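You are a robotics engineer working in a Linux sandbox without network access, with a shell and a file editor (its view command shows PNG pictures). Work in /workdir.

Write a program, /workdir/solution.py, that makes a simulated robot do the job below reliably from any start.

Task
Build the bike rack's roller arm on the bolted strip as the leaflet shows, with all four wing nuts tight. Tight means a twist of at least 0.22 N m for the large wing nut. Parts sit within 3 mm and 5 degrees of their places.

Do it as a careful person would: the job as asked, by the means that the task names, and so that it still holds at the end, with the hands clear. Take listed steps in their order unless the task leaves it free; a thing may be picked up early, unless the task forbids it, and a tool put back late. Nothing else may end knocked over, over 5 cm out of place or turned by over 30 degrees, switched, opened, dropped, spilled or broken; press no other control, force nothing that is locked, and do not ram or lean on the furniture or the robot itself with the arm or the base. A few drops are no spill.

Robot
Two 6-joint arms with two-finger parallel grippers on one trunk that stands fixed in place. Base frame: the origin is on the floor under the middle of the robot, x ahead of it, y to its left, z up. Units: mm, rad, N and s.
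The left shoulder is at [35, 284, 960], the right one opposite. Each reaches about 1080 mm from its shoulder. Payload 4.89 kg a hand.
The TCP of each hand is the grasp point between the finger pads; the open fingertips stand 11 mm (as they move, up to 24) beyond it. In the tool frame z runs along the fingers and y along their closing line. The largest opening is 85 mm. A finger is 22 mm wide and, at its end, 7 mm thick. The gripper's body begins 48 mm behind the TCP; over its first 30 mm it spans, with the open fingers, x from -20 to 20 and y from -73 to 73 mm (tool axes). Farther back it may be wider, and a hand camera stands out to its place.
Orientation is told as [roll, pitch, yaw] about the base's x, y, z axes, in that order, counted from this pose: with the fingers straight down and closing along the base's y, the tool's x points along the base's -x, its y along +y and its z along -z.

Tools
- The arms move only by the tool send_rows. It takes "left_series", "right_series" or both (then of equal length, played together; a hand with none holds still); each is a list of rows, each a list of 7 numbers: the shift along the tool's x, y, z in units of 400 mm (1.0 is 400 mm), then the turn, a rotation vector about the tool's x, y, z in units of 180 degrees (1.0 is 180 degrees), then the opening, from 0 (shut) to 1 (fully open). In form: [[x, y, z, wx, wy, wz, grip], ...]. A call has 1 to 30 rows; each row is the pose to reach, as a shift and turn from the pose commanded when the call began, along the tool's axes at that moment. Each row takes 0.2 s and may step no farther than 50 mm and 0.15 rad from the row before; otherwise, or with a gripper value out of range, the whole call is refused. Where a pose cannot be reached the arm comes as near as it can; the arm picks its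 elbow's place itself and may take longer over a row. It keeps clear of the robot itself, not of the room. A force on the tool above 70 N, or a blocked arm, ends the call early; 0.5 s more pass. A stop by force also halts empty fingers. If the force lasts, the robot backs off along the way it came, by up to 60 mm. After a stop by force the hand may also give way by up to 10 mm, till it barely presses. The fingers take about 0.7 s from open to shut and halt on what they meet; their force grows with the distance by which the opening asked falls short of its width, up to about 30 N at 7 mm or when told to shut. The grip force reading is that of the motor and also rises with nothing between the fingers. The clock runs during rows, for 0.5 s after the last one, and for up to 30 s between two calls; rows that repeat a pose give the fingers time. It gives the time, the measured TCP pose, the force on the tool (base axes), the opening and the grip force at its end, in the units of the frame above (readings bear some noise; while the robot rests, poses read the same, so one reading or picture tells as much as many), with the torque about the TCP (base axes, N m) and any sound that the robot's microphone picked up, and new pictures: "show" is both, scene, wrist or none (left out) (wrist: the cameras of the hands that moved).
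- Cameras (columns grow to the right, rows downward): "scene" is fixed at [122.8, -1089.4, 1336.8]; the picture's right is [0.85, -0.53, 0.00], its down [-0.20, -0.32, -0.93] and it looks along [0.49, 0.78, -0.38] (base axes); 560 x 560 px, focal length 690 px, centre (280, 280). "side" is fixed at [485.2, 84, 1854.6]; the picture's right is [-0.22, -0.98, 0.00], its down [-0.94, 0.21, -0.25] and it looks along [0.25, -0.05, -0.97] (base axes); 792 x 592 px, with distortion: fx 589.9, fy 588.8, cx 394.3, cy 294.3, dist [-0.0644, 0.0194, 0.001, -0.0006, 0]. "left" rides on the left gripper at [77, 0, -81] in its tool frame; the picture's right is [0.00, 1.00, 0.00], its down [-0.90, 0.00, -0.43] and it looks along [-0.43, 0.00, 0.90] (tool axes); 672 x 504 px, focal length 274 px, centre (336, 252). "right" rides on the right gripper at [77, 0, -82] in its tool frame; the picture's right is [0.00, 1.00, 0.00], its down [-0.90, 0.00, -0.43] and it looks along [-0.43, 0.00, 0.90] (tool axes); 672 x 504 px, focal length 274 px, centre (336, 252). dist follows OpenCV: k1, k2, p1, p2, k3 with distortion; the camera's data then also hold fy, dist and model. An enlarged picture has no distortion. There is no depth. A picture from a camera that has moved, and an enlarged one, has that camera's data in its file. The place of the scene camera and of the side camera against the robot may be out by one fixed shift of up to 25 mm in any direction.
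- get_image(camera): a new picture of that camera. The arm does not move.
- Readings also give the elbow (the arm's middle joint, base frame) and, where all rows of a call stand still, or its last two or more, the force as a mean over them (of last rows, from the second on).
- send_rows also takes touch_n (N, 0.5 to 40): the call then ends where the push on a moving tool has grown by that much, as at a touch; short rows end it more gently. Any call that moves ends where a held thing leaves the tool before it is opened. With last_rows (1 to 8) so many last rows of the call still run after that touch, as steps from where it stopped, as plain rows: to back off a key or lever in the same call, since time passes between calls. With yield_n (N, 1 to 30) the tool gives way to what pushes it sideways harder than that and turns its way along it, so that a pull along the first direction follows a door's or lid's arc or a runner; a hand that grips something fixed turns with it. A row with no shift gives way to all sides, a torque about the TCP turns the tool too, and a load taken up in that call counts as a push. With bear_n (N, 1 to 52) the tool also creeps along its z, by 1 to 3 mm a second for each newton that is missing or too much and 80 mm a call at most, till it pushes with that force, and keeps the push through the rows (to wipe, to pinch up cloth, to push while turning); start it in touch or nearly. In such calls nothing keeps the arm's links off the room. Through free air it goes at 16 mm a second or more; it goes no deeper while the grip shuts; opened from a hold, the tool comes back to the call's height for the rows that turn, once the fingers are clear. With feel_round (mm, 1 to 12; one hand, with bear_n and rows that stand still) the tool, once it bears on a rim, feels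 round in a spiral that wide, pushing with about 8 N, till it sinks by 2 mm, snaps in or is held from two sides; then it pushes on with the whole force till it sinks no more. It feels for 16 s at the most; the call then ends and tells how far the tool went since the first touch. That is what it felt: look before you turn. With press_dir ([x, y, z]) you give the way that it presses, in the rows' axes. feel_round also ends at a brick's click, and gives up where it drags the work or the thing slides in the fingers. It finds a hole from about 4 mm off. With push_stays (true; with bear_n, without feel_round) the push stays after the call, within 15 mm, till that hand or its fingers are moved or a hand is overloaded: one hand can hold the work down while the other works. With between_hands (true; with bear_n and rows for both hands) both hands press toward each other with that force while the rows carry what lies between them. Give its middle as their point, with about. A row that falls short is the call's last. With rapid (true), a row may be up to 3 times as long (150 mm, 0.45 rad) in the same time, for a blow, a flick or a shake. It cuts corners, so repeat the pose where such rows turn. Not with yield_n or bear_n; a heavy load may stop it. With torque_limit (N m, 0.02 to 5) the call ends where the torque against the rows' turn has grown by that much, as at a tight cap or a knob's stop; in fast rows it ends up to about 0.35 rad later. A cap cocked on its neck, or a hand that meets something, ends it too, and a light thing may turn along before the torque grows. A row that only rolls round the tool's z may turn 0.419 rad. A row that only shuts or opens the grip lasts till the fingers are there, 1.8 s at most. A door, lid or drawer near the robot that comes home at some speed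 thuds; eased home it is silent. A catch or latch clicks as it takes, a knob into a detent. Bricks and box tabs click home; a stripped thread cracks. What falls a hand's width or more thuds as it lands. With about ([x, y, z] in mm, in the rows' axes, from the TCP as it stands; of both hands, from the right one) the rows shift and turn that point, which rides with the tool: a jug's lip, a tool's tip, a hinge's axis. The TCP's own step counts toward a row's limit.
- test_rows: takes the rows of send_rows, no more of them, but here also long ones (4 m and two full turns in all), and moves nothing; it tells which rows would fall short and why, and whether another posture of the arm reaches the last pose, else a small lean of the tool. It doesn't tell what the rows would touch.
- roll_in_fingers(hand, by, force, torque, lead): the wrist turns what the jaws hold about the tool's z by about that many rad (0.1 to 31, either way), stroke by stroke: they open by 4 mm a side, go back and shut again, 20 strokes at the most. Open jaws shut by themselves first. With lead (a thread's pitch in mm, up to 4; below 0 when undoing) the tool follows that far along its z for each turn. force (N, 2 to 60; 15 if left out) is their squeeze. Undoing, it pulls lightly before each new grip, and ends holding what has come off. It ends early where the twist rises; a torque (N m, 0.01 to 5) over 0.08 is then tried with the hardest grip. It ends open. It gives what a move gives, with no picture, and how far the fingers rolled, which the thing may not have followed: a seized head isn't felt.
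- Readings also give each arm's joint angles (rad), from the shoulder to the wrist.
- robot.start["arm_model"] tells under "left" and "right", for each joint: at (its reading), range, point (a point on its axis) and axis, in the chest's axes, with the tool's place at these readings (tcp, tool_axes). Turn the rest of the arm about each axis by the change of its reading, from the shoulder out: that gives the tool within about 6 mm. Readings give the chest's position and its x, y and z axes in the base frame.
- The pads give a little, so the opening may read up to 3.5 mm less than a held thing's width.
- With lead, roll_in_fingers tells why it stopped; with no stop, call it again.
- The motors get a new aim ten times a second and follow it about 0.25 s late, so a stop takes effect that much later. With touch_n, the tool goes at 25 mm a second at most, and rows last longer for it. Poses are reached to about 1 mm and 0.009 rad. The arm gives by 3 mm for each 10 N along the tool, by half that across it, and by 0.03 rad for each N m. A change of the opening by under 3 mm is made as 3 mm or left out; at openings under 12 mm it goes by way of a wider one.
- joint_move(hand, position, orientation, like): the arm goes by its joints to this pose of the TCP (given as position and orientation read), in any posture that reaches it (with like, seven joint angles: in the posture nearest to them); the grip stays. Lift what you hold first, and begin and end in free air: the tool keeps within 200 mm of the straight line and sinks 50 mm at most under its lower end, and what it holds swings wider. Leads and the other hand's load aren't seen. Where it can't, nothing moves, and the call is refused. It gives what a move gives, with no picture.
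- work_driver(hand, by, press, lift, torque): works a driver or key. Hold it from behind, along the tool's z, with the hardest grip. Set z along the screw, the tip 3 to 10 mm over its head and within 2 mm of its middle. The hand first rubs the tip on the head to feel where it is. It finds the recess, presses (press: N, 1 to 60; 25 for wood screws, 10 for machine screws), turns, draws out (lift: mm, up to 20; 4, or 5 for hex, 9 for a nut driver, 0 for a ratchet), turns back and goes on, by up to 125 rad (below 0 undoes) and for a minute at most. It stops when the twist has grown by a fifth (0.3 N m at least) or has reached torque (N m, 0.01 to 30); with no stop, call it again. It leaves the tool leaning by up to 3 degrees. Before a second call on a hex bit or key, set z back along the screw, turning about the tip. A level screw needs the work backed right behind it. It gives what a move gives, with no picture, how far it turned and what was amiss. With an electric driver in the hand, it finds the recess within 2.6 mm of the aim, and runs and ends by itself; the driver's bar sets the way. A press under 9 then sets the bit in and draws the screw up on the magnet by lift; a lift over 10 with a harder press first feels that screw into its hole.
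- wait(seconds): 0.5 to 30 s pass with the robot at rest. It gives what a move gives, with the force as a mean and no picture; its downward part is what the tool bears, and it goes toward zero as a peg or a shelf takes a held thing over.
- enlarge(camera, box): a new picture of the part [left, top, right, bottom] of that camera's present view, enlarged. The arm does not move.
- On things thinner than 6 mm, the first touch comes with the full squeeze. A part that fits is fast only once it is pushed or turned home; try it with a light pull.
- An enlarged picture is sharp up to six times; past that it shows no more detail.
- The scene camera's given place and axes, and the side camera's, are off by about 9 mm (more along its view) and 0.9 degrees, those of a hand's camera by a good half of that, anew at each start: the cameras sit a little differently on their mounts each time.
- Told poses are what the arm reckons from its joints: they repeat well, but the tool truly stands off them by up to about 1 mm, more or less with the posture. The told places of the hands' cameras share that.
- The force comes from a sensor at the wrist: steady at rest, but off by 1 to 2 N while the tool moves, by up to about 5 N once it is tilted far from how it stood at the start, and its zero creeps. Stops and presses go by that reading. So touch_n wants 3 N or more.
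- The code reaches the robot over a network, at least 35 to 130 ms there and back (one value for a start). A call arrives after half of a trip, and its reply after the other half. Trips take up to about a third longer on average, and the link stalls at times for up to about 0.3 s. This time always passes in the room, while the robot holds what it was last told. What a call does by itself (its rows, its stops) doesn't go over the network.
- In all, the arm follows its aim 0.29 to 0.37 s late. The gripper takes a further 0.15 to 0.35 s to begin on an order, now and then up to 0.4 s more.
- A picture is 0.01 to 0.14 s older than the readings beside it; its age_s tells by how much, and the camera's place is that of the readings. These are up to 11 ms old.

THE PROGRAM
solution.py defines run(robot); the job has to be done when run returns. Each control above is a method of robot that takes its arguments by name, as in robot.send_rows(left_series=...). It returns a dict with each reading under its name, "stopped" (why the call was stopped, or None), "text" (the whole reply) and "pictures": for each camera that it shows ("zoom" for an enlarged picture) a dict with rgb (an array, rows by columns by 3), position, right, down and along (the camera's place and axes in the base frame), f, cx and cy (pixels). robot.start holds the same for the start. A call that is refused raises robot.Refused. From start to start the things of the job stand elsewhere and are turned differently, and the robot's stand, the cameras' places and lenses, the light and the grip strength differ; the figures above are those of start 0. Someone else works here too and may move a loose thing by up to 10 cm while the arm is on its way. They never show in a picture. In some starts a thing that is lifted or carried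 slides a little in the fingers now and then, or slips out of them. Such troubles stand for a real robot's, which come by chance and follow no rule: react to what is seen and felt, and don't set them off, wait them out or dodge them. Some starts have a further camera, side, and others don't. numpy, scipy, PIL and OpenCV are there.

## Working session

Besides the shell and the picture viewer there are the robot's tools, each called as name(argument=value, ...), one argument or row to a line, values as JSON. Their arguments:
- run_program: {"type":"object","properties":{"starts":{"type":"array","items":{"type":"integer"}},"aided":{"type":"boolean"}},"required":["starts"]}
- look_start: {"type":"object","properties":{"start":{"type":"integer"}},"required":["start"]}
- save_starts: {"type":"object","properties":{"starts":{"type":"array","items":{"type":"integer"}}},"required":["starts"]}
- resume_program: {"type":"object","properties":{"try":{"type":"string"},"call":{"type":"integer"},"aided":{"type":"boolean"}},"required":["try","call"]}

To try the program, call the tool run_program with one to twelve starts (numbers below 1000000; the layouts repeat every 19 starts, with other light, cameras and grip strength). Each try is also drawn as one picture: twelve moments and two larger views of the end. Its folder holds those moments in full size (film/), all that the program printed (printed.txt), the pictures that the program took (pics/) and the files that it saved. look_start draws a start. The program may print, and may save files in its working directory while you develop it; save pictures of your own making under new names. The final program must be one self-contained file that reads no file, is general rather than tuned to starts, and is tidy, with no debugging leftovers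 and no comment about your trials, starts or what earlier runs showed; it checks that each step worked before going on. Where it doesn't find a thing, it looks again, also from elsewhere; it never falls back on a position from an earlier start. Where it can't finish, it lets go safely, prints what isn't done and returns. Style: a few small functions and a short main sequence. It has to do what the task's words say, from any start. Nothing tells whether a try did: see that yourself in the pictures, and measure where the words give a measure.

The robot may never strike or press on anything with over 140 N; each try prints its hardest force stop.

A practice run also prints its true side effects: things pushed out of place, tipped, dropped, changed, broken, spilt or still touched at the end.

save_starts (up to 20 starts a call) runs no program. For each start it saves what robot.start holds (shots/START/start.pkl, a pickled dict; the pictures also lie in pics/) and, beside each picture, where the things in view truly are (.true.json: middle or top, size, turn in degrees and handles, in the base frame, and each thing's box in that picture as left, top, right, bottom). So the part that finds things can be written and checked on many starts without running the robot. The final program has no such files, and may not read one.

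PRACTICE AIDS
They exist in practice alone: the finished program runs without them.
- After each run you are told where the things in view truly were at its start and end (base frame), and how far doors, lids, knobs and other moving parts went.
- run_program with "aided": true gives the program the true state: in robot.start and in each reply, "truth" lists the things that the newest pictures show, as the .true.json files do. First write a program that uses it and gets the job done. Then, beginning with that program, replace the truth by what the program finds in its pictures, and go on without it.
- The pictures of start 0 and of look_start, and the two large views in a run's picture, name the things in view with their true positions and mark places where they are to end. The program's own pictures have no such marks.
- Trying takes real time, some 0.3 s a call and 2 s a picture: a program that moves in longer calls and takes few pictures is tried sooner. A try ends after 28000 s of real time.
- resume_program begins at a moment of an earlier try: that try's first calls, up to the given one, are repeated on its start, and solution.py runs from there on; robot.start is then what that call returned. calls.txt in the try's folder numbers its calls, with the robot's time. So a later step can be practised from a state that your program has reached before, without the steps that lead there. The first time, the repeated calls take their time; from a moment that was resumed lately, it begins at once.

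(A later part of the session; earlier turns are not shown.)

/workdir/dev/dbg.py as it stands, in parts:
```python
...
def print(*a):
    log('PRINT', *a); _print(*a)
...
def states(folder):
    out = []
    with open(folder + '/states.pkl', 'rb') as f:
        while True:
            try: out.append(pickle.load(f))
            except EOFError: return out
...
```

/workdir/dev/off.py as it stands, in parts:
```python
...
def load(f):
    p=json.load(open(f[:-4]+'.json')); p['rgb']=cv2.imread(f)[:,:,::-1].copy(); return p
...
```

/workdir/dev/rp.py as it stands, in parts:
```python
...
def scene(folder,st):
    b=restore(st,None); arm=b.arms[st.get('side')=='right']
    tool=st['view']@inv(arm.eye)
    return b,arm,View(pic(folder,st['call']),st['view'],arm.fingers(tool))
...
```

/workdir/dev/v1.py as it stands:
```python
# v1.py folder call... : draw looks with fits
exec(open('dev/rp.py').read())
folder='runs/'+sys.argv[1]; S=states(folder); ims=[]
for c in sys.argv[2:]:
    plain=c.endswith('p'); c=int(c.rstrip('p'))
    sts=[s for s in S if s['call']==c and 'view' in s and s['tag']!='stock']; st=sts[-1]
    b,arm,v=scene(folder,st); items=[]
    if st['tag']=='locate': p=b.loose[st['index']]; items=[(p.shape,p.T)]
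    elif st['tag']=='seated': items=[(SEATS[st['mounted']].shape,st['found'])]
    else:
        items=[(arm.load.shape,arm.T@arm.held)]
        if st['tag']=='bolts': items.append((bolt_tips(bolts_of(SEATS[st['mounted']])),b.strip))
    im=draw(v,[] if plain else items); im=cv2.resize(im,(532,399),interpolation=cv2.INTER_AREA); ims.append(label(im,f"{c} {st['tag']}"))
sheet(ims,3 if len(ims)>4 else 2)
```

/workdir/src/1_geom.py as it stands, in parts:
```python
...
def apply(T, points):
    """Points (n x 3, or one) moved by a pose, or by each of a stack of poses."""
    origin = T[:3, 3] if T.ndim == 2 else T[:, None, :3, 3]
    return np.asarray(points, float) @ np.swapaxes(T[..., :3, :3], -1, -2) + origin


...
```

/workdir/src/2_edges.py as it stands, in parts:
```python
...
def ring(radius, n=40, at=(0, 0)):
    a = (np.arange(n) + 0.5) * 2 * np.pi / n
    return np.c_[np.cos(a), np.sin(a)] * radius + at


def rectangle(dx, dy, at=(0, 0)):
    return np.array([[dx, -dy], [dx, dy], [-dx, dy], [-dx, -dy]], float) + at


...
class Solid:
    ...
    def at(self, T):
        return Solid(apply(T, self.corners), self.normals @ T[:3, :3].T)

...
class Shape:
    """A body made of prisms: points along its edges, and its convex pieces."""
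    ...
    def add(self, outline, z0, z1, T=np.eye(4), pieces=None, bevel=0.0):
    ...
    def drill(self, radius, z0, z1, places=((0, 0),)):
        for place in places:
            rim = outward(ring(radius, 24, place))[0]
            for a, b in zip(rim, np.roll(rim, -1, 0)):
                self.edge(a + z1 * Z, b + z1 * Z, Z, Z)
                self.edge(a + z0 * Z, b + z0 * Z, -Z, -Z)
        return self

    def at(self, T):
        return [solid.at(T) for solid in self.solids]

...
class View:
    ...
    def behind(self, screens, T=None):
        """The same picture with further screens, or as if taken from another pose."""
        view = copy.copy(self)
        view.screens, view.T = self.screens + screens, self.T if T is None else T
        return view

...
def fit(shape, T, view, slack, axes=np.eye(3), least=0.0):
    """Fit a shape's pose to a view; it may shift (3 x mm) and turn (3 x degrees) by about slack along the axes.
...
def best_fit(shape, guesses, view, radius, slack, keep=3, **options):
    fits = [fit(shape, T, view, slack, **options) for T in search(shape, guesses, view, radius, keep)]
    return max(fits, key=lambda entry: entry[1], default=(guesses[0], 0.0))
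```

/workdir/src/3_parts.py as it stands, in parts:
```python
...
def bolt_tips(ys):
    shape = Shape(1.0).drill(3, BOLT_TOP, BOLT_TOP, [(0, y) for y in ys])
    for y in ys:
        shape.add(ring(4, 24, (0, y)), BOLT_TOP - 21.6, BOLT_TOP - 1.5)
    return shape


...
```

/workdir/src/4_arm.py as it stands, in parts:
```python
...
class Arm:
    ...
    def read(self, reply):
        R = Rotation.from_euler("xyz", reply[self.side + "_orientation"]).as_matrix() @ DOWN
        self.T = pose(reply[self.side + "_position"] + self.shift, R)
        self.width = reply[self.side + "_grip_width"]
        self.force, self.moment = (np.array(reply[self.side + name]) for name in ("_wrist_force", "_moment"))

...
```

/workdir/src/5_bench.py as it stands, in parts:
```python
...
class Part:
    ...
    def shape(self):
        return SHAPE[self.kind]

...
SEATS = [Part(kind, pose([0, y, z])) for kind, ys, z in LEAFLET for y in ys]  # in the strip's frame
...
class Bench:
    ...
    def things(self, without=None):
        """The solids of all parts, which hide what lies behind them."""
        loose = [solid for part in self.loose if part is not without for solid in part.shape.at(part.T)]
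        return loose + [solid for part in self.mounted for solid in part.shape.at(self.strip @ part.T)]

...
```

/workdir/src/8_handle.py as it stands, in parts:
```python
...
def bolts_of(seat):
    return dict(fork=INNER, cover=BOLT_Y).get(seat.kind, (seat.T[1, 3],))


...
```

View /workdir/tmp/s2.png

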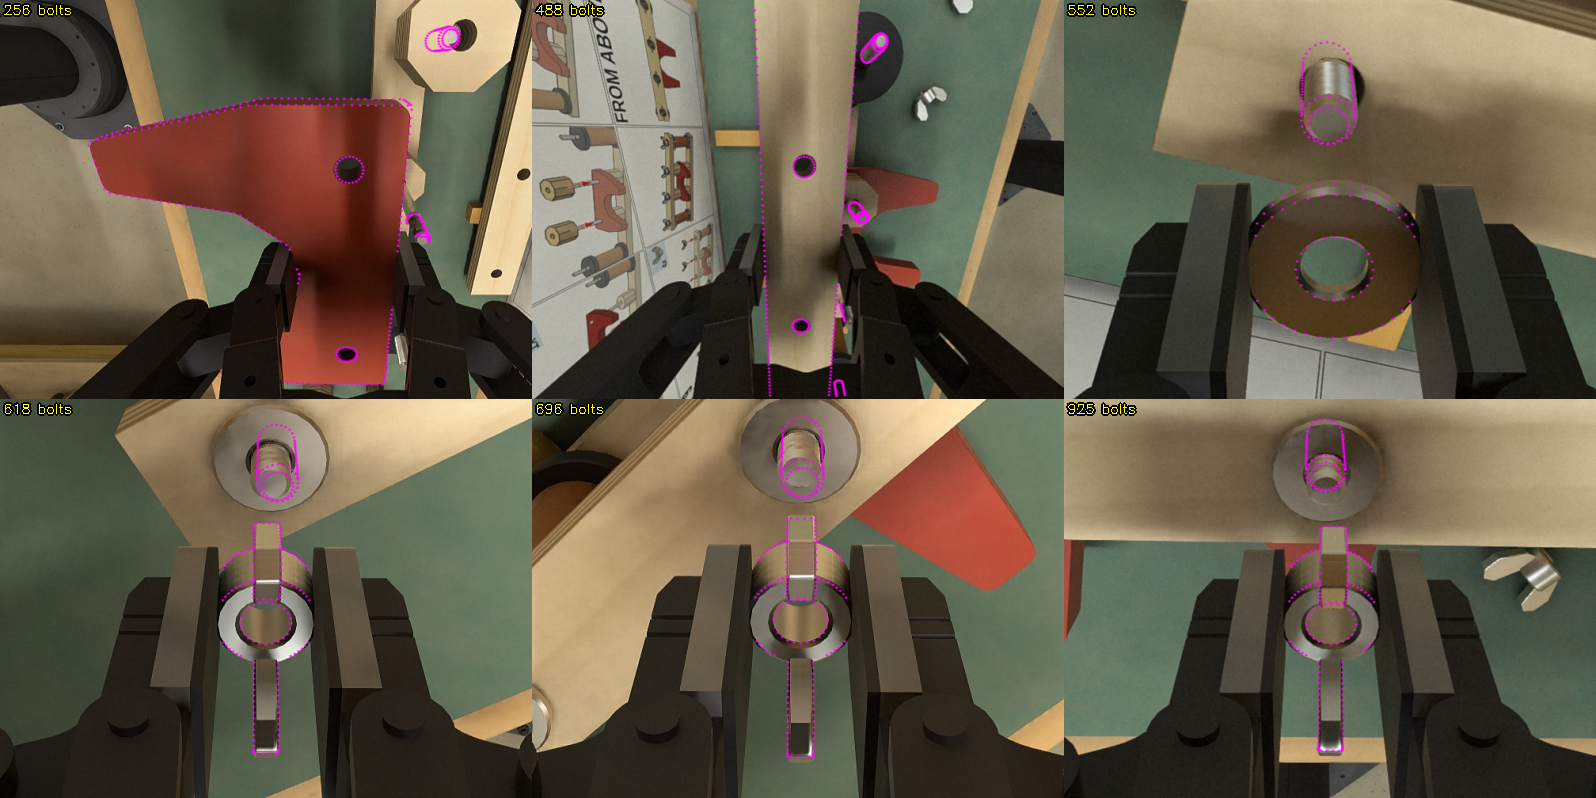

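View /workdir/tmp/s1.png

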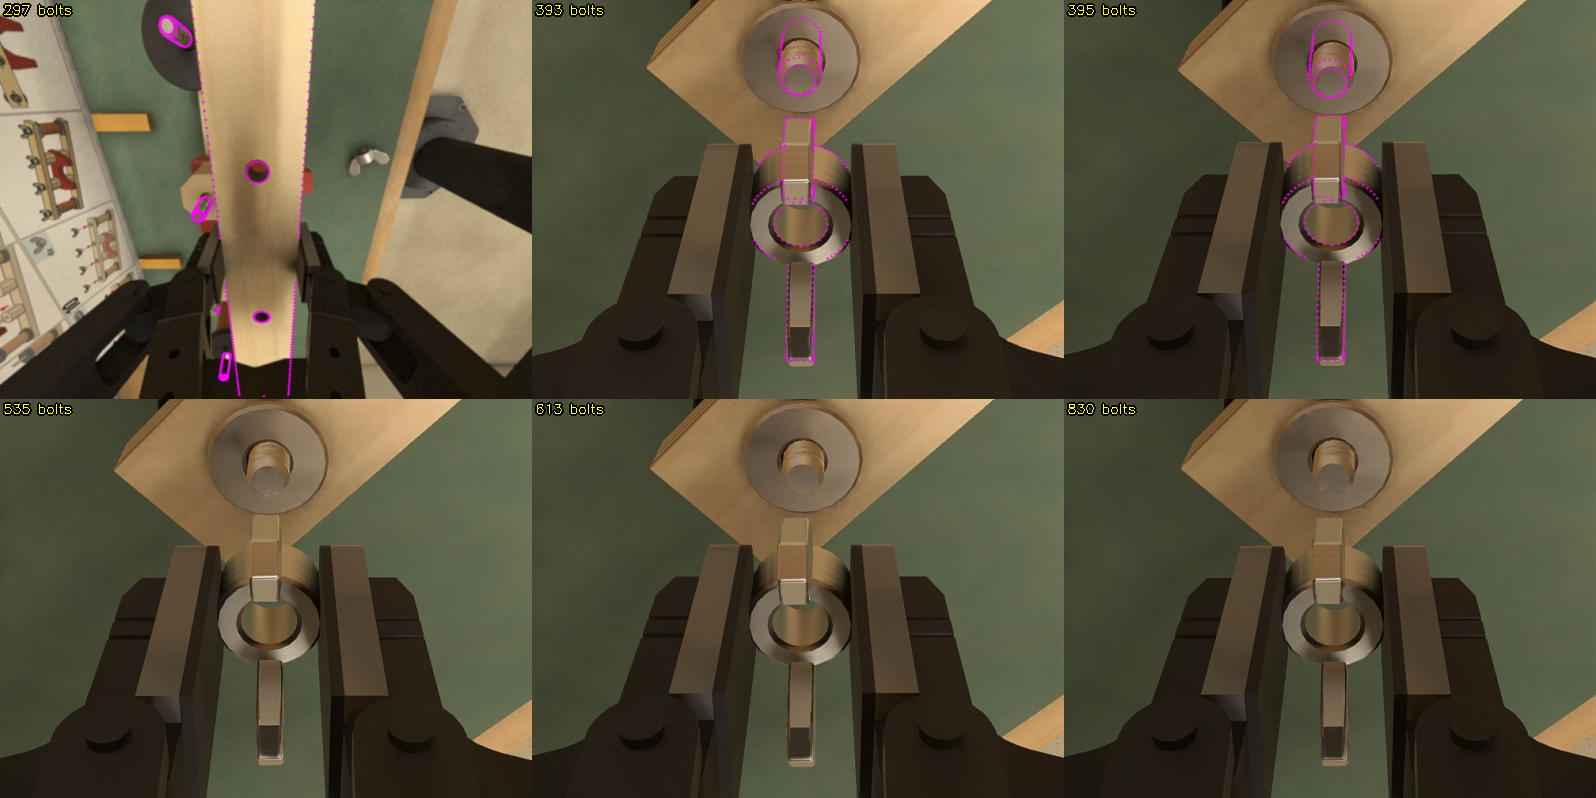

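```bash
cd /workdir && export OMP_NUM_THREADS=1 && awk '$1>=215 && $1<=262' runs/015_start0/log.txt | cut -c1-170; awk '$1>=164 && $1<=200' runs/015_start0/log.txt | cut -c1-170 | grep -v locate;  awk '$1>=396 && $1<=414' runs/015_start0/log.txt | cut -c1-170
```

```text
 215  468.5   seated True 0.94 d[0.5 0.8 0.3] a[ 0.1  0.1 -0. ]
 215  468.5 === seat 6 spacer [45. 15.] cpu 65
 215  468.5 pick spacer left cost 9 tilt 0 twist 4 open 51 grasp 0 
 219  479.2   locate spacer 26 0.84 d[ 0.6  1.8 -0.1] a[ 0.3  0.3 -0.3] at [-135.7  -52.6   15.6]
 220  483.0    feel free left [ 0.2 -0.1 -0. ] F [ 0.5  0.6 -0.1] 
 221  483.0   locate spacer 7 0.81 d[0.1 0.  0.5] a[-0.   0.1  0.3] at [-135.6  -52.5   16.1]
 221  483.0    settle 0 [ 0.1 -0.1 -0.5] 0.43
 222  485.1   picked True w 36.60 of 37
 224  489.1   hold True tight 0.86 broad 0.86 d[ 0.2 -0.  -0.1] a[ 0.1 -0.3 -0.1] w 36.60
 224  489.1   bolts 0.85 d[-0.5  0.1  0. ] a[ 0. -0.  0.] total d[1.4 0.4 0.2] a[-0. -0. -0.]
 228  494.3    settle 3 [-0.2  0.1  0.2] 0.20
 229  497.4    feel touch left [ 0.7 -0.5 63.9] F [0.  0.6 1. ] 
 231  499.0   seated False 0.15 d[-0.8  0.1  0. ] a[ 0.  -0.1  0.1]
 231  499.0 PRINT not seen on its seat
 231  499.0 === seat 7 spacer [-45.  15.] cpu 66
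 231  499.0 pick spacer right cost 9 tilt 0 twist 12 open 51 grasp 0 
 235  512.6   locate spacer 26 0.78 d[ 0.7 -0.5  0.5] a[-0.4  0.1 -0.3] at [ 112.6 -426.    15.7]
 236  516.4    feel free left [-0.4 -0.1 -0.7] F [0.2 0.2 0.6] 
 237  516.4   locate spacer 7 0.81 d[ 0.1 -0.1  0. ] a[-0.1 -0.   0. ] at [ 112.7 -426.1   15.7]
 237  516.4    settle 0 [-0.6 -0.1 -0.7] 0.45
 238  519.1   picked True w 36.60 of 37
 240  524.6   hold True tight 0.80 broad 0.81 d[ 0.3  0.1 -0.3] a[0.  0.2 0. ] w 36.60
 240  524.6   bolts 0.85 d[-0.1 -0.9  0. ] a[ 0.  0. -0.] total d[ 1.3 -0.4  0.2] a[ 0. -0. -0.]
 244  529.8    settle 3 [-0.   0.1  0.1] 0.65
 245  535.8    feel free left [ 0.3 -0.2 -0.2] F [ 0.1 -0.1  2.2] 
 247  537.8   seated True 0.78 d[ 0.3 -0.3  0.1] a[-0.   0.   2.1]
 247  537.8 === seat 8 fork [ 0.  45.5] cpu 67
 247  537.8 pick fork left cost 8 tilt 1 twist -92 open 54 grasp 1 
 251  551.7   locate fork 26 0.76 d[0.8 0.8 0.4] a[ 0.2 -0.2  0. ] at [ 72.9 331.   19.5]
 252  555.9    feel free left [-0.3  0.1 -0. ] F [0.5 0.6 0. ] 
 253  555.9   locate fork 7 0.78 d[ 0.3 -0.1  0.2] a[ 0.  -0.2  0.1] at [ 73.2 330.9  19.7]
 253  555.9    settle 0 [-0.6  0.2 -0.3] 0.24
 254  558.4   picked True w 40.30 of 40.30
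 256  563.7   hold True tight 0.76 broad 0.76 d[ 0.1 -0.   0.1] a[-0.1 -0.   0.1] w 40.30
 256  563.7   bolts 0.38 d[0. 0. 0.] a[0. 0. 0.] total d[ 1.3 -0.4  0.2] a[ 0. -0. -0.]
 258  565.3   hold True tight 0.77 broad 0.77 d[ 0.  -0.  -0.1] a[ 0.1 -0.1  0. ] w 40.30
 258  565.3   bolts 0.39 d[0. 0. 0.] a[0. 0. 0.] total d[ 1.3 -0.4  0.2] a[ 0. -0. -0.]
 260  566.8   hold True tight 0.78 broad 0.78 d[0. 0. 0.] a[-0.1  0.  -0. ] w 40.30
 260  566.8   bolts 0.38 d[0. 0. 0.] a[0. 0. 0.] total d[ 1.3 -0.4  0.2] a[ 0. -0. -0.]
 262  568.3   hold True tight 0.78 broad 0.79 d[ 0. -0. -0.] a[ 0. -0.  0.] w 40.30
 262  568.3   bolts 0.38 d[0. 0. 0.] a[0. 0. 0.] total d[ 1.3 -0.4  0.2] a[ 0. -0. -0.]
 262  568.3 PRINT Trying again: the fork could not be lined up with its bolt.
 164  363.0   seated True 0.64 d[ 1.1 -0.1 -0.1] a[0.1 0.5 0. ]
 164  363.0 === seat 3 roller [-141.5   23. ] cpu 64
 164  363.0 pick roller right cost 7 tilt 1 twist -22 open 48 grasp 0 
 170  384.2    feel free left [-0.3 -0.3 -0.3] F [ 0.  -0.1  0.7] 
 172  385.6    settle 1 [-0.3  0.1  0.5] 0.42
 173  387.1   picked True w 34.80 of 34.50
 175  392.1   hold True tight 0.65 broad 0.65 d[-0.1 -0.1 -0.4] a[0.3 0.3 0. ] w 34.80
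 175  392.1   bolts 0.77 d[ 0.4 -1.  -0. ] a[-0. -0. -0.] total d[ 1.4 -0.4  0.1] a[ 0. -0. -0.]
 179  397.4    settle 3 [-0.2 -0.4 -0.3] 0.34
 180  400.3    feel touch left [ 0.3  0.3 76.5] F [ 0.  -0.1  1.2] 
 182  401.9   seated False 0.11 d[ 1.3 -1.1  0.1] a[ 0.1  0.  -0. ]
 182  401.9 PRINT not seen on its seat
 182  401.9 === seat 4 flange [141.5  83. ] cpu 64
 182  401.9 pick flange left cost 0 tilt 0 twist 4 open 64 grasp 0 
 187  418.0    feel free left [-0.2 -0.5 -0. ] F [ 0.1  0.5 -0.1] 
 189  419.4    settle 1 [ 0.7  0.2 -0.1] 0.55
 190  421.7   picked True w 50.00 of 50
 192  426.4   hold True tight 0.83 broad 0.83 d[-0.2 -0.   0.1] a[0.1 0.1 0. ] w 50.00
 192  426.4   bolts 0.77 d[-0.4  1.1  0. ] a[-0.  0. -0.] total d[1.  0.7 0.1] a[-0. -0. -0.]
 196  431.8    settle 3 [-0.4 -0.1 -0.5] 0.51
 197  435.6    feel free left [-0.   0.5  1.2] F [0.2 0.4 0.9] 
 199  437.1   seated True 0.85 d[0.  0.4 0.2] a[0.  0.1 0. ]
 199  437.1 === seat 5 flange [-141.5   83. ] cpu 65
 199  437.1 pick flange left cost 20 tilt 14 twist 34 open 64 grasp 2 
 398  813.4 stock 0.2s lacks [] clutter 11 co0.93 wa0.78 wa0.82 wa0.89 wa0.96 nu0.69 nu0.72 sp0.79 sp0.86 nu0.61 nu0.81/87 fo0.87
 398  813.4 pick fork left cost 608 tilt 0 twist -92 open 54 grasp 1 
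 401  824.2   locate fork 26 0.73 d[0.9 0.4 0. ] a[ 0.1 -0.1 -0.1] at [ 70.4 330.4  19.6]
 402  828.4    feel free left [-0.  -0.6 -0.5] F [ 0.6  0.8 -0.2] 
 403  828.4   locate fork 7 0.76 d[ 0.2 -0.3  0.2] a[ 0.1 -0.2  0. ] at [ 70.6 330.2  19.8]
 403  828.4    settle 0 [-0.2 -0.3 -0.8] 0.17
 404  830.9   picked True w 40.30 of 40.30
 406  836.2   hold True tight 0.75 broad 0.75 d[ 0. -0.  0.] a[ 0.   0.1 -0.1] w 40.00
 406  836.2   bolts 0.71 d[ 0.3  1.1 -0.3] a[ 0.  0. -0.] total d[ 1.5  0.7 -0. ] a[ 0. -0. -0.]
 410  841.8    settle 3 [-0.5  0.1 -0.6] 0.33
 411  847.2    feel free left [ 0.5 -0.3  1.8] F [0.4 0.7 1.9] 
 413  848.8   seated True 0.55 d[-0.2 -0.3  0.7] a[-0.4 -0.7 -0.2]
 413  848.8 === seat 9 spacer [45.  60.5] cpu 96
 413  848.8 pick spacer right cost 2 tilt 0 twist 16 open 51 grasp 0 
```

```bash
cd /workdir && export OMP_NUM_THREADS=1 && python3 dev/v1.py 015_start0 231p 247p 256p 406p 182p 199p
```

```text
(no output)
```

View /workdir/tmp/s1.png

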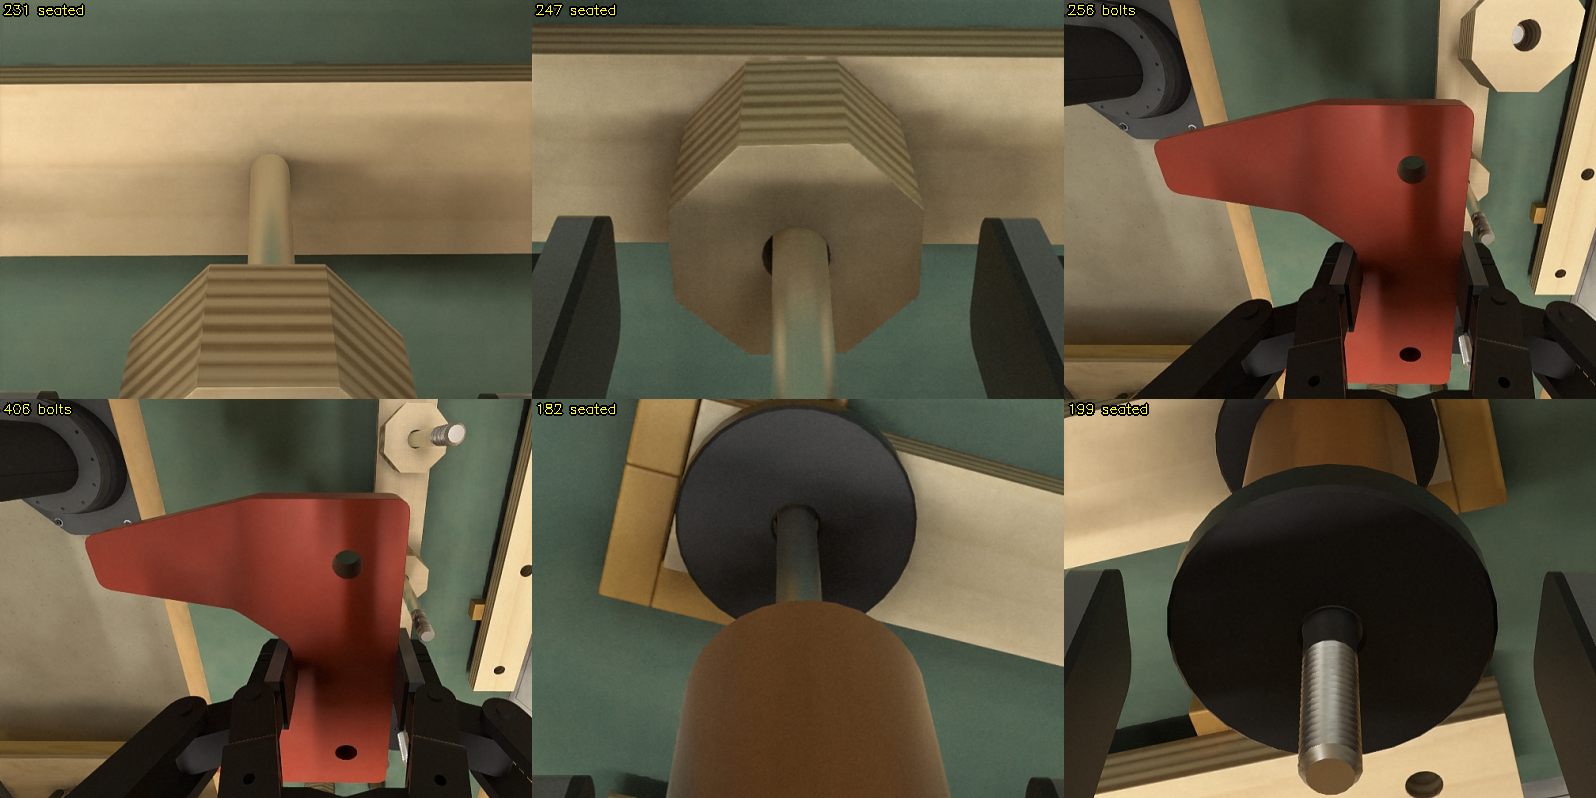

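```bash
cd /workdir
cat > dev/b1.py <<'EOF'
exec(open('dev/rp.py').read())
def variants(b,arm,v,seat):
    ys=bolts_of(seat); v=v.behind(arm.load.shape.at(arm.T@arm.held))
    out=[]
    S=b.strip
    vs=v.behind(b.things())
    T,s=best_fit(bolt_tips(ys),[S],vs,7,[3,3,.3,0,0,1.5*(len(ys)>1)],least=0.3); out.append((T,s))
    if seat.kind in('washer','nut'):
        sh=Shape(1.0); sh.edges=bolt_tips(ys).edges; sh.edges=sh.edges[sh.edges[:,2]>seat.T[2,3]]; sh.solids=list(bolt_tips(ys).solids)
        y=ys[0]
        if seat.kind=='nut':
            sh.add(ring(11.4,40,(0,y)),106,109).drill(5.05,106,109,[(0,y)])
        else:
            sh.drill(4.7,91,106,[(0,y)])
        c=Shape(3.0).add(rectangle(19,166.5),91,106); e=c.edges[abs(c.edges[:,1]-y)<40]
        sh.edges=np.vstack([sh.edges,e]); sh.solids+=c.solids
        T,s=best_fit(sh,[S],v,7,[3,3,.3,0,0,0.5],least=0.3); out.append((T,s))
        T,s=fit(bolt_tips(ys),T,vs,[.5,.5,.1,0,0,0],least=0.3); out.append((T,s))
    return out
for n in (0,1,5,9):
    folder=f'runs/015_start{n}'; last=None
    for st in states(folder):
        if st['tag']!='bolts' or st['mounted']<11: continue
        b,arm,v=scene(folder,st); seat=SEATS[st['mounted']]; b.strip=st['before']
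        res=variants(b,arm,v,seat)
        print(n,st['call'],seat.kind[:2],arm.side[0],int(seat.T[1,3]),' | '.join('%.2f %5.1f %5.1f'%(s,*(apply(T,[0,seat.T[1,3],119])-apply(b.frame,[0,seat.T[1,3],119]))[:2]) for T,s in res))
EOF
OMP_NUM_THREADS=1 timeout 500 python3 dev/b1.py
```

```text
0 488 co r 0 0.61   1.2  -0.4
0 504 wa r 141 0.84   1.2  -0.3 | 0.73   1.9   0.4 | 0.83   1.2  -0.2
0 520 wa r 45 0.35  -5.0  -0.3 | 0.63   2.6  -0.2 | 0.76   1.5  -0.4
0 536 wa r -45 0.27   5.1  -6.7 | 0.70   2.3  -0.4 | 0.72   1.6  -0.5
0 552 wa r -141 0.29   5.6  -5.8 | 0.68   2.2   0.0 | 0.70   1.7  -0.3
0 554 wa r -141 0.28   4.7  -7.9 | 0.67   2.3  -0.1 | 0.73   1.8  -0.4
0 556 wa r -141 0.76   1.8  -0.3 | 0.71   2.4  -0.0 | 0.76   1.9  -0.3
0 618 nu l 141 0.50   6.3  -2.3 | 0.71   1.5   0.6 | 0.81   1.4   0.6
0 620 nu l 141 0.85   1.3   0.8 | 0.74   1.4   0.8 | 0.85   1.3   0.8
0 696 nu l 45 0.48   4.6  -2.5 | 0.78   1.1   1.1 | 0.74   1.1   1.0
0 698 nu l 45 0.44   4.8  -2.5 | 0.77   1.1   1.0 | 0.72   1.1   0.8
0 700 nu l 45 0.43   5.0  -2.7 | 0.76   1.2   1.1 | 0.70   1.2   1.0
0 702 nu l 45 0.50   4.4  -2.5 | 0.76   1.3   1.2 | 0.70   1.3   1.0
0 727 nu l 45 0.41   4.6  -2.7 | 0.77   1.3   1.0 | 0.72   1.2   0.9
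0 729 nu l 45 0.75   1.3   1.1 | 0.78   1.3   1.2 | 0.75   1.3   1.1
0 925 nu r -45 0.51   4.2   0.1 | 0.67   0.1  -0.3 | 0.70   1.2  -0.1
0 935 nu r -45 0.41   6.4   1.0 | 0.63   0.0  -0.6 | 0.28  -0.0  -0.4
0 937 nu r -45 0.43   6.6   0.6 | 0.64   0.0  -0.7 | 0.69   1.2  -0.5
0 939 nu r -45 0.40   6.5   1.0 | 0.65   0.2  -0.6 | 0.67   1.4  -0.3
0 941 nu r -45 0.42   6.9   1.0 | 0.63   0.2  -0.6 | 0.70   1.4  -0.4
1 222 co r 0 0.54   0.1  -0.2
1 238 wa r 141 0.82  -0.6  -0.2 | 0.78  -0.5  -0.2 | 0.82  -0.6  -0.2
1 254 wa r 45 0.50  -6.5  -2.1 | 0.78  -0.1   0.0 | 0.81  -0.5  -0.1
1 256 wa r 45 0.46  -6.7  -2.3 | 0.77   0.0  -0.1 | 0.81  -0.4  -0.2
1 258 wa r 45 0.47  -7.0  -2.0 | 0.77   0.2  -0.0 | 0.80  -0.2  -0.1
1 260 wa r 45 0.45  -7.0  -2.1 | 0.79   0.1   0.2 | 0.82  -0.3   0.1
1 355 wa r 45 0.49  -6.4  -2.0 | 0.80  -0.1   0.2 | 0.82  -0.5   0.1
1 357 wa r 45 0.53  -6.5  -0.9 | 0.76  -0.0   0.1 | 0.81  -0.5   0.0
1 373 wa r -45 0.49  -6.3  -0.8 | 0.70  -0.3  -0.1 | 0.87  -0.3  -0.1
1 389 wa r -141 0.54  -7.6   0.1 | 0.83  -0.7  -0.0 | 0.85  -0.7   0.0
1 391 wa r -141 0.55  -7.7   0.2 | 0.83  -0.8  -0.0 | 0.85  -0.7   0.0
1 393 wa r -141 0.52  -7.8   0.1 | 0.83  -0.6  -0.0 | 0.85  -0.5   0.0
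1 589 nu r 141 0.53   4.0   1.3 | 0.75  -1.1   0.3 | 0.83  -0.4   0.0
1 591 nu r 141 0.50   3.3   1.3 | 0.71  -1.1   0.3 | 0.68  -0.5   0.0
1 593 nu r 141 0.49   3.5   1.3 | 0.73  -1.1   0.2 | 0.74  -0.5  -0.0
1 595 nu r 141 0.51   3.8   1.5 | 0.75  -1.2   0.3 | 0.77  -0.5   0.1
1 617 nu r 141 0.61   3.0   1.5 | 0.77  -1.0   0.3 | 0.77  -0.4   0.0
1 627 nu r 141 0.85  -0.1   0.1 | 0.73  -1.1   0.3 | 0.85  -0.3   0.1
1 736 nu r 45 0.53   4.5   0.2 | 0.76  -0.7   1.0 | 0.87  -0.0   0.2
1 738 nu r 45 0.53   4.3   0.3 | 0.75  -0.9   1.1 | 0.84  -0.3   0.3
1 989 nu r -45 0.53   3.4  -1.7 | 0.55  -2.7  -0.0 | 0.74  -1.2  -0.2
1 991 nu r -45 0.47   3.7  -0.5 | 0.66  -1.4  -0.2 | 0.79  -1.2  -0.2
1 993 nu r -45 0.49   2.0  -0.1 | 0.58  -2.7   0.3 | 0.44  -3.5   0.5
5 240 co l 0 0.71   1.0   0.8
5 257 wa r 141 0.58  -5.1  -3.2 | 0.66  -0.5   0.4 | 0.77  -0.1  -0.5
5 270 wa r 45 0.60  -4.4  -4.1 | 0.77  -0.3  -0.8 | 0.82  -0.0  -0.7
5 278 wa r 45 0.85  -0.1  -0.6 | 0.75  -0.3  -0.7 | 0.85  -0.1  -0.6
5 294 wa r -45 0.79   0.2  -0.6 | 0.75  -0.2  -0.6 | 0.79   0.2  -0.6
5 309 wa r -141 0.51  -6.8   0.5 | 0.64   0.3   0.4 | 0.84   0.5  -0.2
5 344 nu l 141 0.85   1.2   0.0 | 0.69   0.3   1.1 | 0.84   1.2  -0.0
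5 714 nu l 45 0.83   1.5  -0.5 | 0.70   0.3   0.2 | 0.83   1.4  -0.5
5 1021 nu r -45 0.43   6.1   0.2 | 0.58  -0.6  -0.6 | 0.78   0.9  -0.8
9 297 co r 0 0.52   0.4   0.2
9 314 wa r 141 0.81  -0.0   0.1 | 0.68   0.8   0.0 | 0.81  -0.0   0.1
9 329 wa r 45 0.39  -6.7  -1.3 | 0.63   1.1   0.3 | 0.77   0.2   0.2
9 341 wa r -45 0.80   0.2   0.4 | 0.76   0.5   0.4 | 0.80   0.2   0.4
9 357 wa r -141 0.53  -6.3   0.8 | 0.76   0.7   0.1 | 0.79   0.7   0.3
9 393 nu l 141 0.39   3.3  -3.8 | 0.63   1.3   0.2 | 0.65   0.9  -0.1
9 395 nu l 141 0.39   3.4  -4.0 | 0.63   1.1   0.1 | 0.65   0.7  -0.2
9 397 nu l 141 0.41   3.2  -3.2 | 0.63   1.3   0.3 | 0.68   0.8  -0.1
9 399 nu l 141 0.43   3.0  -3.4 | 0.64   1.1   0.2 | 0.69   0.7  -0.2
9 535 nu l 141 0.39   3.7  -4.0 | 0.64   1.2   0.2 | 0.68   0.8  -0.1
9 537 nu l 141 0.82   0.8  -0.3 | 0.58   0.9  -0.1 | 0.83   0.8  -0.2
9 539 nu l 141 0.82   0.8  -0.3 | 0.63   1.3   0.1 | 0.82   0.8  -0.3
9 541 nu l 141 0.82   0.7  -0.2 | 0.60   1.0   0.1 | 0.82   0.6  -0.2
9 613 nu l 141 0.37   3.7  -4.1 | 0.62   1.2  -0.0 | 0.63   0.8  -0.3
9 615 nu l 141 0.38   3.2  -4.2 | 0.63   1.2  -0.0 | 0.63   0.8  -0.4
9 617 nu l 141 0.38   3.3  -4.0 | 0.62   1.0   0.1 | 0.67   0.6  -0.3
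9 619 nu l 141 0.79   0.7   0.0 | 0.67   1.0   0.3 | 0.79   0.7   0.0
9 754 nu l 141 0.37   3.7  -4.1 | 0.62   1.1   0.1 | 0.68   0.7  -0.3
9 756 nu l 141 0.37   3.5  -3.9 | 0.62   1.3   0.3 | 0.64   0.9  -0.0
9 758 nu l 141 0.39   3.8  -3.7 | 0.64   1.1   0.3 | 0.71   0.7  -0.0
9 760 nu l 141 0.43   3.9  -3.7 | 0.64   1.1   0.3 | 0.70   0.7  -0.1
9 830 nu l 141 0.38   3.4  -4.0 | 0.62   1.2   0.2 | 0.64   0.7  -0.2
9 832 nu l 141 0.81   0.7  -0.2 | 0.57   0.9  -0.0 | 0.81   0.7  -0.3
9 834 nu l 141 0.80   0.7  -0.4 | 0.61   1.2   0.1 | 0.80   0.7  -0.3
9 836 nu l 141 0.75   1.0  -0.1 | 0.66   1.3   0.2 | 0.75   1.0  -0.1
9 908 nu l 141 0.37   3.7  -3.9 | 0.63   1.2   0.1 | 0.62   0.8  -0.2
9 910 nu l 141 0.37   3.6  -4.0 | 0.63   1.2   0.1 | 0.66   0.8  -0.2
9 912 nu l 141 0.36   3.7  -4.0 | 0.63   1.3   0.1 | 0.70   0.9  -0.3
9 914 nu l 141 0.39   3.7  -4.2 | 0.62   1.1  -0.0 | 0.68   0.7  -0.4
```

```bash
cd /workdir && export OMP_NUM_THREADS=1 && for s in 0 1 5 9; do echo start $s; awk '/ pick nut/{p=$0; on=1} / pick [^n]/{on=0} on&&/picked True/{print substr(p,1,90), "|", $5,$6,$7,$8; h=1} on&&h&&/ hold /{print "      ", $1,$4,$6,$8,$9,$10,$11,$12,$13,$14,$15,$16,$17; h=0} on&&/missed|left the/{print substr(p,1,90), "|", $6,$7,$8,$9}' runs/015_start$s/log.txt | grep -A1 -E "pinch|grasp (7|8|9|1[0-9])" | grep -v "^--" | head -24; done
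```

```text
start 0
  66  153.8 pick nut right cost 351 tilt 0 twist -15 open 36 grasp pinch relay | w 21.10 of 21.94
       75 False 0.61 0.74 d[-1.6 1.2 1.6] a[-1. -4.7 2.7] w 21.10 
  81  186.4 pick nut right cost 329 tilt 0 twist 62 open 54 grasp pinch relay | w 40.30 of 39.60
       91 True 0.79 0.81 d[-0.2 0.1 0.2] a[-0.2 1.8 -0.2] w 40.00 
  98  224.9 pick nut right cost 325 tilt 0 twist -25 open 47 grasp pinch relay | w 31.80 of 33.19
       110 False 0.52 0.63 d[-0.6 0.4 2.3] a[ 1.1 -2.7 5.8] w 31.40
 566 1154.1 pick nut right cost 192 tilt 46 twist -4 open 53 grasp 11 relay | w 39.20 of 39.40
 566 1154.1 pick nut right cost 192 tilt 46 twist -4 open 53 grasp 11 relay | the nut left the
 592 1201.1 pick nut right cost 73 tilt 1 twist 28 open 53 grasp 7 relay | w 40.00 of 39.40
       601 True 0.74 0.74 d[0.3 0. 0.5] a[-0. -0.2 -0.1] w 40.00 
 665 1413.7 pick nut right cost 193 tilt 45 twist 20 open 53 grasp 11 relay | w 39.60 of 39.40
       676 False 0.44 0.56 d[-6. 0.2 7.8] a[ 1.6 14.6 -2.9] w 39.60
 827 1770.5 pick nut right cost 344 tilt 0 twist -45 open 49 grasp pinch relay | w 35.90 of 34.56
 827 1770.5 pick nut right cost 344 tilt 0 twist -45 open 49 grasp pinch relay | the nut left the
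 858 1836.6 pick nut right cost 311 tilt 0 twist -92 open 54 grasp pinch relay | w 40.00 of 39.54
       868 True 0.82 0.83 d[-0.1 0. -0.1] a[-0.3 0.4 0.2] w 40.00 
 875 1884.3 pick nut right cost 213 tilt 45 twist -5 open 53 grasp 11 relay | row 2 (right hand):
 875 1884.3 pick nut right cost 213 tilt 45 twist -5 open 53 grasp 11 relay | the fingers missed the
 913 1961.0 pick nut right cost 38 tilt 6 twist -75 open 26 grasp 0  | w 16.60 of 16.50
1053 2273.3 pick nut right cost 402 tilt 0 twist 33 open 36 grasp pinch relay | w 20.70 of 21.99
       1064 False 0.70 0.83 d[ 1.6 1.4 -2.2] a[-0.5 2.6 2.4] w 20.70
1077 2327.5 pick nut right cost 369 tilt 0 twist 24 open 35 grasp pinch relay | w 20.70 of 20.53
       1088 True 0.72 0.85 d[ 1.7 0.5 -2.3] a[0.8 1.8 1.6] w 20.70
1099 2378.2 pick nut right cost 387 tilt 0 twist 26 open 35 grasp pinch relay | w 20.70 of 20.59
start 1
 283  569.9 pick nut right cost 346 tilt 0 twist 59 open 44 grasp pinch relay | the fingers missed the
 302  606.8 pick nut right cost 329 tilt 0 twist -109 open 27 grasp pinch relay | the fingers missed the
 316  629.2 pick nut right cost 319 tilt 0 twist -94 open 28 grasp pinch relay | the fingers missed the
 400  779.2 pick nut right cost 196 tilt 44 twist 66 open 53 grasp 11 relay | the fingers missed the
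 467  917.9 pick nut right cost 330 tilt 0 twist -31 open 50 grasp pinch relay | w 39.90 of 39.59
       478 True 0.84 0.84 d[-0.1 -0.1 0.2] a[-0.1 0.6 0.2] w 39.90 
 485  956.4 pick nut right cost 198 tilt 48 twist -130 open 53 grasp 10 relay | w 39.60 of 39.40
 485  956.4 pick nut right cost 198 tilt 48 twist -130 open 53 grasp 10 relay | the nut left the
 505 1005.1 pick nut right cost 206 tilt 46 twist 28 open 53 grasp 11 relay | the fingers missed the
 519 1038.5 pick nut right cost 195 tilt 47 twist 2 open 53 grasp 11 relay | the fingers missed the
 579 1159.5 pick nut right cost 3 tilt 1 twist -48 open 30 grasp 0  | w 16.80 of 16.50
 664 1379.3 pick nut left cost 337 tilt 0 twist -22 open 27 grasp pinch relay | the fingers missed the
 683 1424.9 pick nut right cost 357 tilt 0 twist -36 open 42 grasp pinch relay | the fingers missed the
 710 1476.8 pick nut right cost 162 tilt 45 twist -110 open 53 grasp 10 relay | w 39.60 of 39.40
       722 True 0.73 0.79 d[0.3 0. 0.1] a[ 0.3 -0.9 -0.5] w 39.60
 825 1719.5 pick nut right cost 443 tilt 0 twist 50 open 44 grasp pinch relay | the fingers missed the
 850 1775.0 pick nut left cost 499 tilt 0 twist -52 open 27 grasp pinch relay | the fingers missed the
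 915 1905.8 pick nut left cost 200 tilt 46 twist 12 open 53 grasp 11 relay | row 1 (left hand):
 915 1905.8 pick nut left cost 200 tilt 46 twist 12 open 53 grasp 11 relay | the fingers missed the
 978 2028.2 pick nut right cost 48 tilt 2 twist 50 open 26 grasp 0  | w 16.80 of 16.50
1215 2553.7 pick nut right cost 310 tilt 0 twist -153 open 54 grasp pinch relay | w 40.50 of 39.65
       1226 True 0.75 0.75 d[-0.4 -0. 0.1] a[ 0. -0.6 -0. ] w
1233 2598.6 pick nut right cost 216 tilt 46 twist -4 open 53 grasp 11 relay | row 2 (right hand):
1233 2598.6 pick nut right cost 216 tilt 46 twist -4 open 53 grasp 11 relay | the fingers missed the
start 5
  14   17.6 pick nut left cost 318 tilt 0 twist -23 open 45 grasp pinch relay | the fingers missed the
  31   80.0 pick nut left cost 170 tilt 45 twist -59 open 49 grasp 10 relay | w 39.40 of 39.40
       44 True 0.73 0.73 d[-0.2 -0.1 0.2] a[-0.6 2. 0.6] w 39.40 
 316  670.5 pick nut right cost 106 tilt 1 twist -10 open 49 grasp 7 relay | w 40.10 of 39.40
       327 True 0.73 0.73 d[ 0.2 0. -0.1] a[-0.3 -0.1 -0. ] w
 392  879.9 pick nut right cost 337 tilt 0 twist -38 open 48 grasp pinch relay | the fingers missed the
 407  905.1 pick nut right cost 351 tilt 0 twist 21 open 47 grasp pinch relay | the fingers missed the
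 432  952.2 pick nut right cost 305 tilt 0 twist -25 open 49 grasp pinch relay | w 32.60 of 34.68
 432  952.2 pick nut right cost 305 tilt 0 twist -25 open 49 grasp pinch relay | the nut left the
 494 1085.5 pick nut right cost 372 tilt 0 twist -37 open 35 grasp pinch relay | w 21.10 of 21.31
       504 True 0.78 0.79 d[-0.5 -0.5 0.1] a[ 0.4 1.2 -0.5] w 20.70
 508 1133.8 pick nut right cost 398 tilt 0 twist 22 open 47 grasp pinch relay | the fingers missed the
 571 1252.3 pick nut right cost 365 tilt 0 twist -22 open 48 grasp pinch relay | the fingers missed the
 623 1355.5 pick nut right cost 206 tilt 46 twist -98 open 53 grasp 10 relay | the fingers missed the
 688 1488.0 pick nut right cost 119 tilt 1 twist -31 open 45 grasp 7 relay | w 40.10 of 39.40
       697 True 0.75 0.75 d[ 0.4 -0. -0.2] a[-0.3 -0.2 0.4] w 40.10
 808 1768.8 pick nut left cost 353 tilt 0 twist -58 open 54 grasp pinch relay | w 40.50 of 40.10
       822 True 0.83 0.83 d[ 0.2 0.2 -0. ] a[ 0.3 1.3 -0.
 829 1827.9 pick nut left cost 215 tilt 46 twist -7 open 53 grasp 11 relay | the fingers missed the
 855 1884.3 pick nut left cost 212 tilt 44 twist -56 open 49 grasp 10 relay | the fingers missed the
 910 2043.0 pick nut right cost 397 tilt 0 twist 26 open 39 grasp pinch relay | w 33.70 of 33.26
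       919 True 0.76 0.77 d[-0.7 0.1 0.6] a[-0.4 2.9 1.3] w 33.70 
 923 2072.0 pick nut right cost 207 tilt 42 twist 19 open 53 grasp 11 relay | the fingers missed the
 989 2203.8 pick nut left cost 270 tilt 46 twist -57 open 53 grasp 10 relay | w 39.40 of 39.40
start 9
 236  454.4 pick nut right cost 325 tilt 0 twist -150 open 35 grasp pinch relay | w 20.90 of 21.03
       250 True 0.70 0.79 d[-0.6 0.1 0.3] a[ 0.4 1.6 -0.7] w 20.90
 364  691.6 pick nut right cost 192 tilt 46 twist -68 open 53 grasp 10 relay | w 39.20 of 39.40
       375 True 0.67 0.68 d[ 0. -0.2 -0. ] a[ 0.1 -0.7 0.
 460  880.8 pick nut right cost 412 tilt 0 twist -78 open 46 grasp pinch relay | the fingers missed the
 522  997.5 pick nut left cost 1 tilt 0 twist -7 open 30 grasp 0  | w 16.90 of 16.50
 678 1277.1 pick nut right cost 195 tilt 47 twist 97 open 53 grasp 10 relay | w 39.20 of 39.40
       688 True 0.72 0.73 d[-0. 0. 0.4] a[-0.2 0.9 0. ] w 39.20
 678 1277.1 pick nut right cost 195 tilt 47 twist 97 open 53 grasp 10 relay | the nut left the
 742 1404.2 pick nut left cost 202 tilt 0 twist 8 open 30 grasp 0  | w 16.90 of 16.50
```

```bash
cd /workdir && cat dev/p3.py dev/p1.py dev/f3.py; grep -h "row [0-9]* (" runs/015_start*/log.txt | cut -c1-260 | head -8; ls tmp/stock*.pkl
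```

```text
exec(open('dev/p1.py').read().split("if __name__")[0])
for n in map(int,sys.argv[1:]):
  arms=mkarms(n); B=pose([COVER[n][0]-100,COVER[n][1],752]); bench=Bench(B,arms)
  bench.loose=[Part(k,T) for k,T in pickle.load(open(f'tmp/stock{n}.pkl','rb')) if k=='nut']; bench.mounted=SEATS[:-4]
  for part in list(bench.loose):
    for k in range(3):
        rel=bench.relief(part); print(n,'  '*k,apply(inv(B),part.centre),'axis',part.T[:3,2],'span',part.T[:3,1],'low %.1f'%(apply(part.T,part.shape.points)[:,2].min()-752),
           [round(min(best_pick(a,g,part,rel).cost for a in arms),0) for g in grasps('nut')[-4:]],end=' ')
        pl=plan_relay(bench,part,SEATS[-1],rel); print(desc(pl))
        if pl.cost<250 or not pl.part: break
        part.T=best_place(pl.arm,pl.grasp,inv(pl.grasp.T),pl.goals,rel).tool@inv(pl.grasp.T)
exec(open('dev/off.py').read())
class F: pass
def mkarms(n):
    F.start=pickle.load(open(f'shots/{n}/start.pkl','rb')); return [Arm(F,s) for s in ('left','right')]
def desc(pl):
    if pl.cost==BLOCKED: return 'BLOCKED'
    a=pl.arm; k=pl.part.kind
    return f"{a.side[0]}{pl.cost:.0f}/t{tilt_of(pl.tool):.0f}"+('P' if pl.grasp not in grasps(k) else '')+('' if pl.opening>pl.grasp.width+13 else f'o{pl.opening-pl.grasp.width:.0f}')
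if __name__=='__main__':
 for n in map(int,sys.argv[1:]):
  arms=mkarms(n); B=pose([COVER[n][0]-100,COVER[n][1],752]); bench=Bench(B,arms); t0=time.time()
  bench.loose=[Part(k,T) for k,T in pickle.load(open(f'tmp/stock{n}.pkl','rb'))]; out=[]
  for kind,ys,z in LEAFLET:
    for k in range(4):
        if kind not in ('flange','fork'): break
        pl=plan_clearing(bench); part=pl.part
        if not part: break
        out.append('clear-'+part.kind+':'+desc(pl)); part.moves+=1; part.T=best_place(pl.arm,pl.grasp,inv(pl.grasp.T),pl.goals,bench.relief(part)).tool@inv(pl.grasp.T)
    out.append('|'+kind[:2])
    for y in ys:
      seat=Part(kind,pose([0,y,z])); s=[]
      for k in range(4):
        pl=plan_for(bench,seat); s.append(desc(pl))
        if pl.cost==BLOCKED: break
        if pl.goals is None: bench.loose.remove(pl.part); break
        pl.part.moves+=1; pl.part.T=best_place(pl.arm,pl.grasp,inv(pl.grasp.T),pl.goals,bench.relief(pl.part)).tool@inv(pl.grasp.T)
      out.append('>'.join(s)); bench.mounted.append(seat)
  print(n,f'{time.time()-t0:.0f}s',' '.join(out),flush=True)
exec(open('dev/off.py').read())
BOTH=bolted_strip().add(rectangle(19,166.5,(100,0)),12,27).drill(4.7,12,27,[(100,y) for y in BOLT_Y])
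for n in map(int,sys.argv[1:]):
  log=getlog(n); bench=None; t0=time.time(); LOG=[]
  for side in ('left','right'):
    v=survey_view(n,side,log); B=pose([COVER[n][0]-100,COVER[n][1],752])
    T,s=best_fit(BOTH,[B],v,6,[3,3,3,.3,.3,1])
    v.T=shifted(v.T,B[:3,3]-T[:3,3])
    if bench is None:
        bench=Bench(B,[])
    take_stock(bench,v)
  print(n,round(time.time()-t0,1),[k for k in SHAPE if bench.lacks(k)],' '.join(f'{p.kind[:2]}{p.share:.2f}'+(f'/{tilt_of(p.T):.0f}' if 3<tilt_of(p.T)<87 else '') for p in bench.loose[6:]))
  pickle.dump([(p.kind,p.T) for p in bench.loose if p.share>.5],open(f'tmp/stock{n}.pkl','wb'))
 656 1391.8    roll 90 {'torque_limit': 0.1} STOPPED twist -33.24 [  1.1 141.7 135.6] F [0.8 0.9 0.3] M [(-0.12), (0.05), (-0.03)] w 15.90 stopped in row 15 (left hand): the torqu
 761 1657.4    roll 90 {'torque_limit': 0.1} STOPPED twist -30.44 [ -0.1  44.5 135.3] F [1.1 0.4 0. ] M [(-0.07), (0.09), (-0.07)] w 15.50 stopped in row 15 (left hand): the torqu
 883 1899.4 STOP stopped in row 2 (right hand): the held thing left the tool; the commanded pose is now the measured one [ 0.7  0.4 -0.2]
 974 2122.9    roll 90 {'torque_limit': 0.1} STOPPED twist -21.75 [ -0.5 -45.5 136.6] F [-0.1  0.6  0.8] M [(-0.07), (-0.01), (-0.12)] w 15.50 stopped in row 12 (right hand): the torq
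 657 1370.9    roll 90 {'torque_limit': 0.1} STOPPED twist -138.95 [  0.1 141.8 135.7] F [ 0.8  1.3 -0.1] M [(-0.17), (0.12), (-0.18)] w 15.60 stopped in row 20 (right hand): the torq
 774 1661.8    roll 90 {'torque_limit': 0.1} STOPPED twist 18.63 [  0.8  44.1 136.6] F [ 1.9  1.5 -0.2] M [(-0.28), (0.15), (-0.11)] w 16.80 stopped in row 2 (right hand): the torqu
 924 1932.6 STOP stopped in row 1 (left hand): the held thing left the tool; the commanded pose is now the measured one [2.7 1.9 1.3]
1026 2168.3    roll 90 {'torque_limit': 0.1} STOPPED twist -33.74 [  0.6 -44.2 136.3] F [1.8 1.8 0. ] M [(-0.21), (0.14), (-0.09)] w 15.60 stopped in row 16 (right hand): the torq
tmp/stock0.pkl
tmp/stock1.pkl
tmp/stock10.pkl
tmp/stock11.pkl
tmp/stock13.pkl
tmp/stock14.pkl
tmp/stock15.pkl
tmp/stock17.pkl
tmp/stock18.pkl
tmp/stock2.pkl
tmp/stock3.pkl
tmp/stock4.pkl
tmp/stock5.pkl
tmp/stock7.pkl
tmp/stock8.pkl
tmp/stock9.pkl
```

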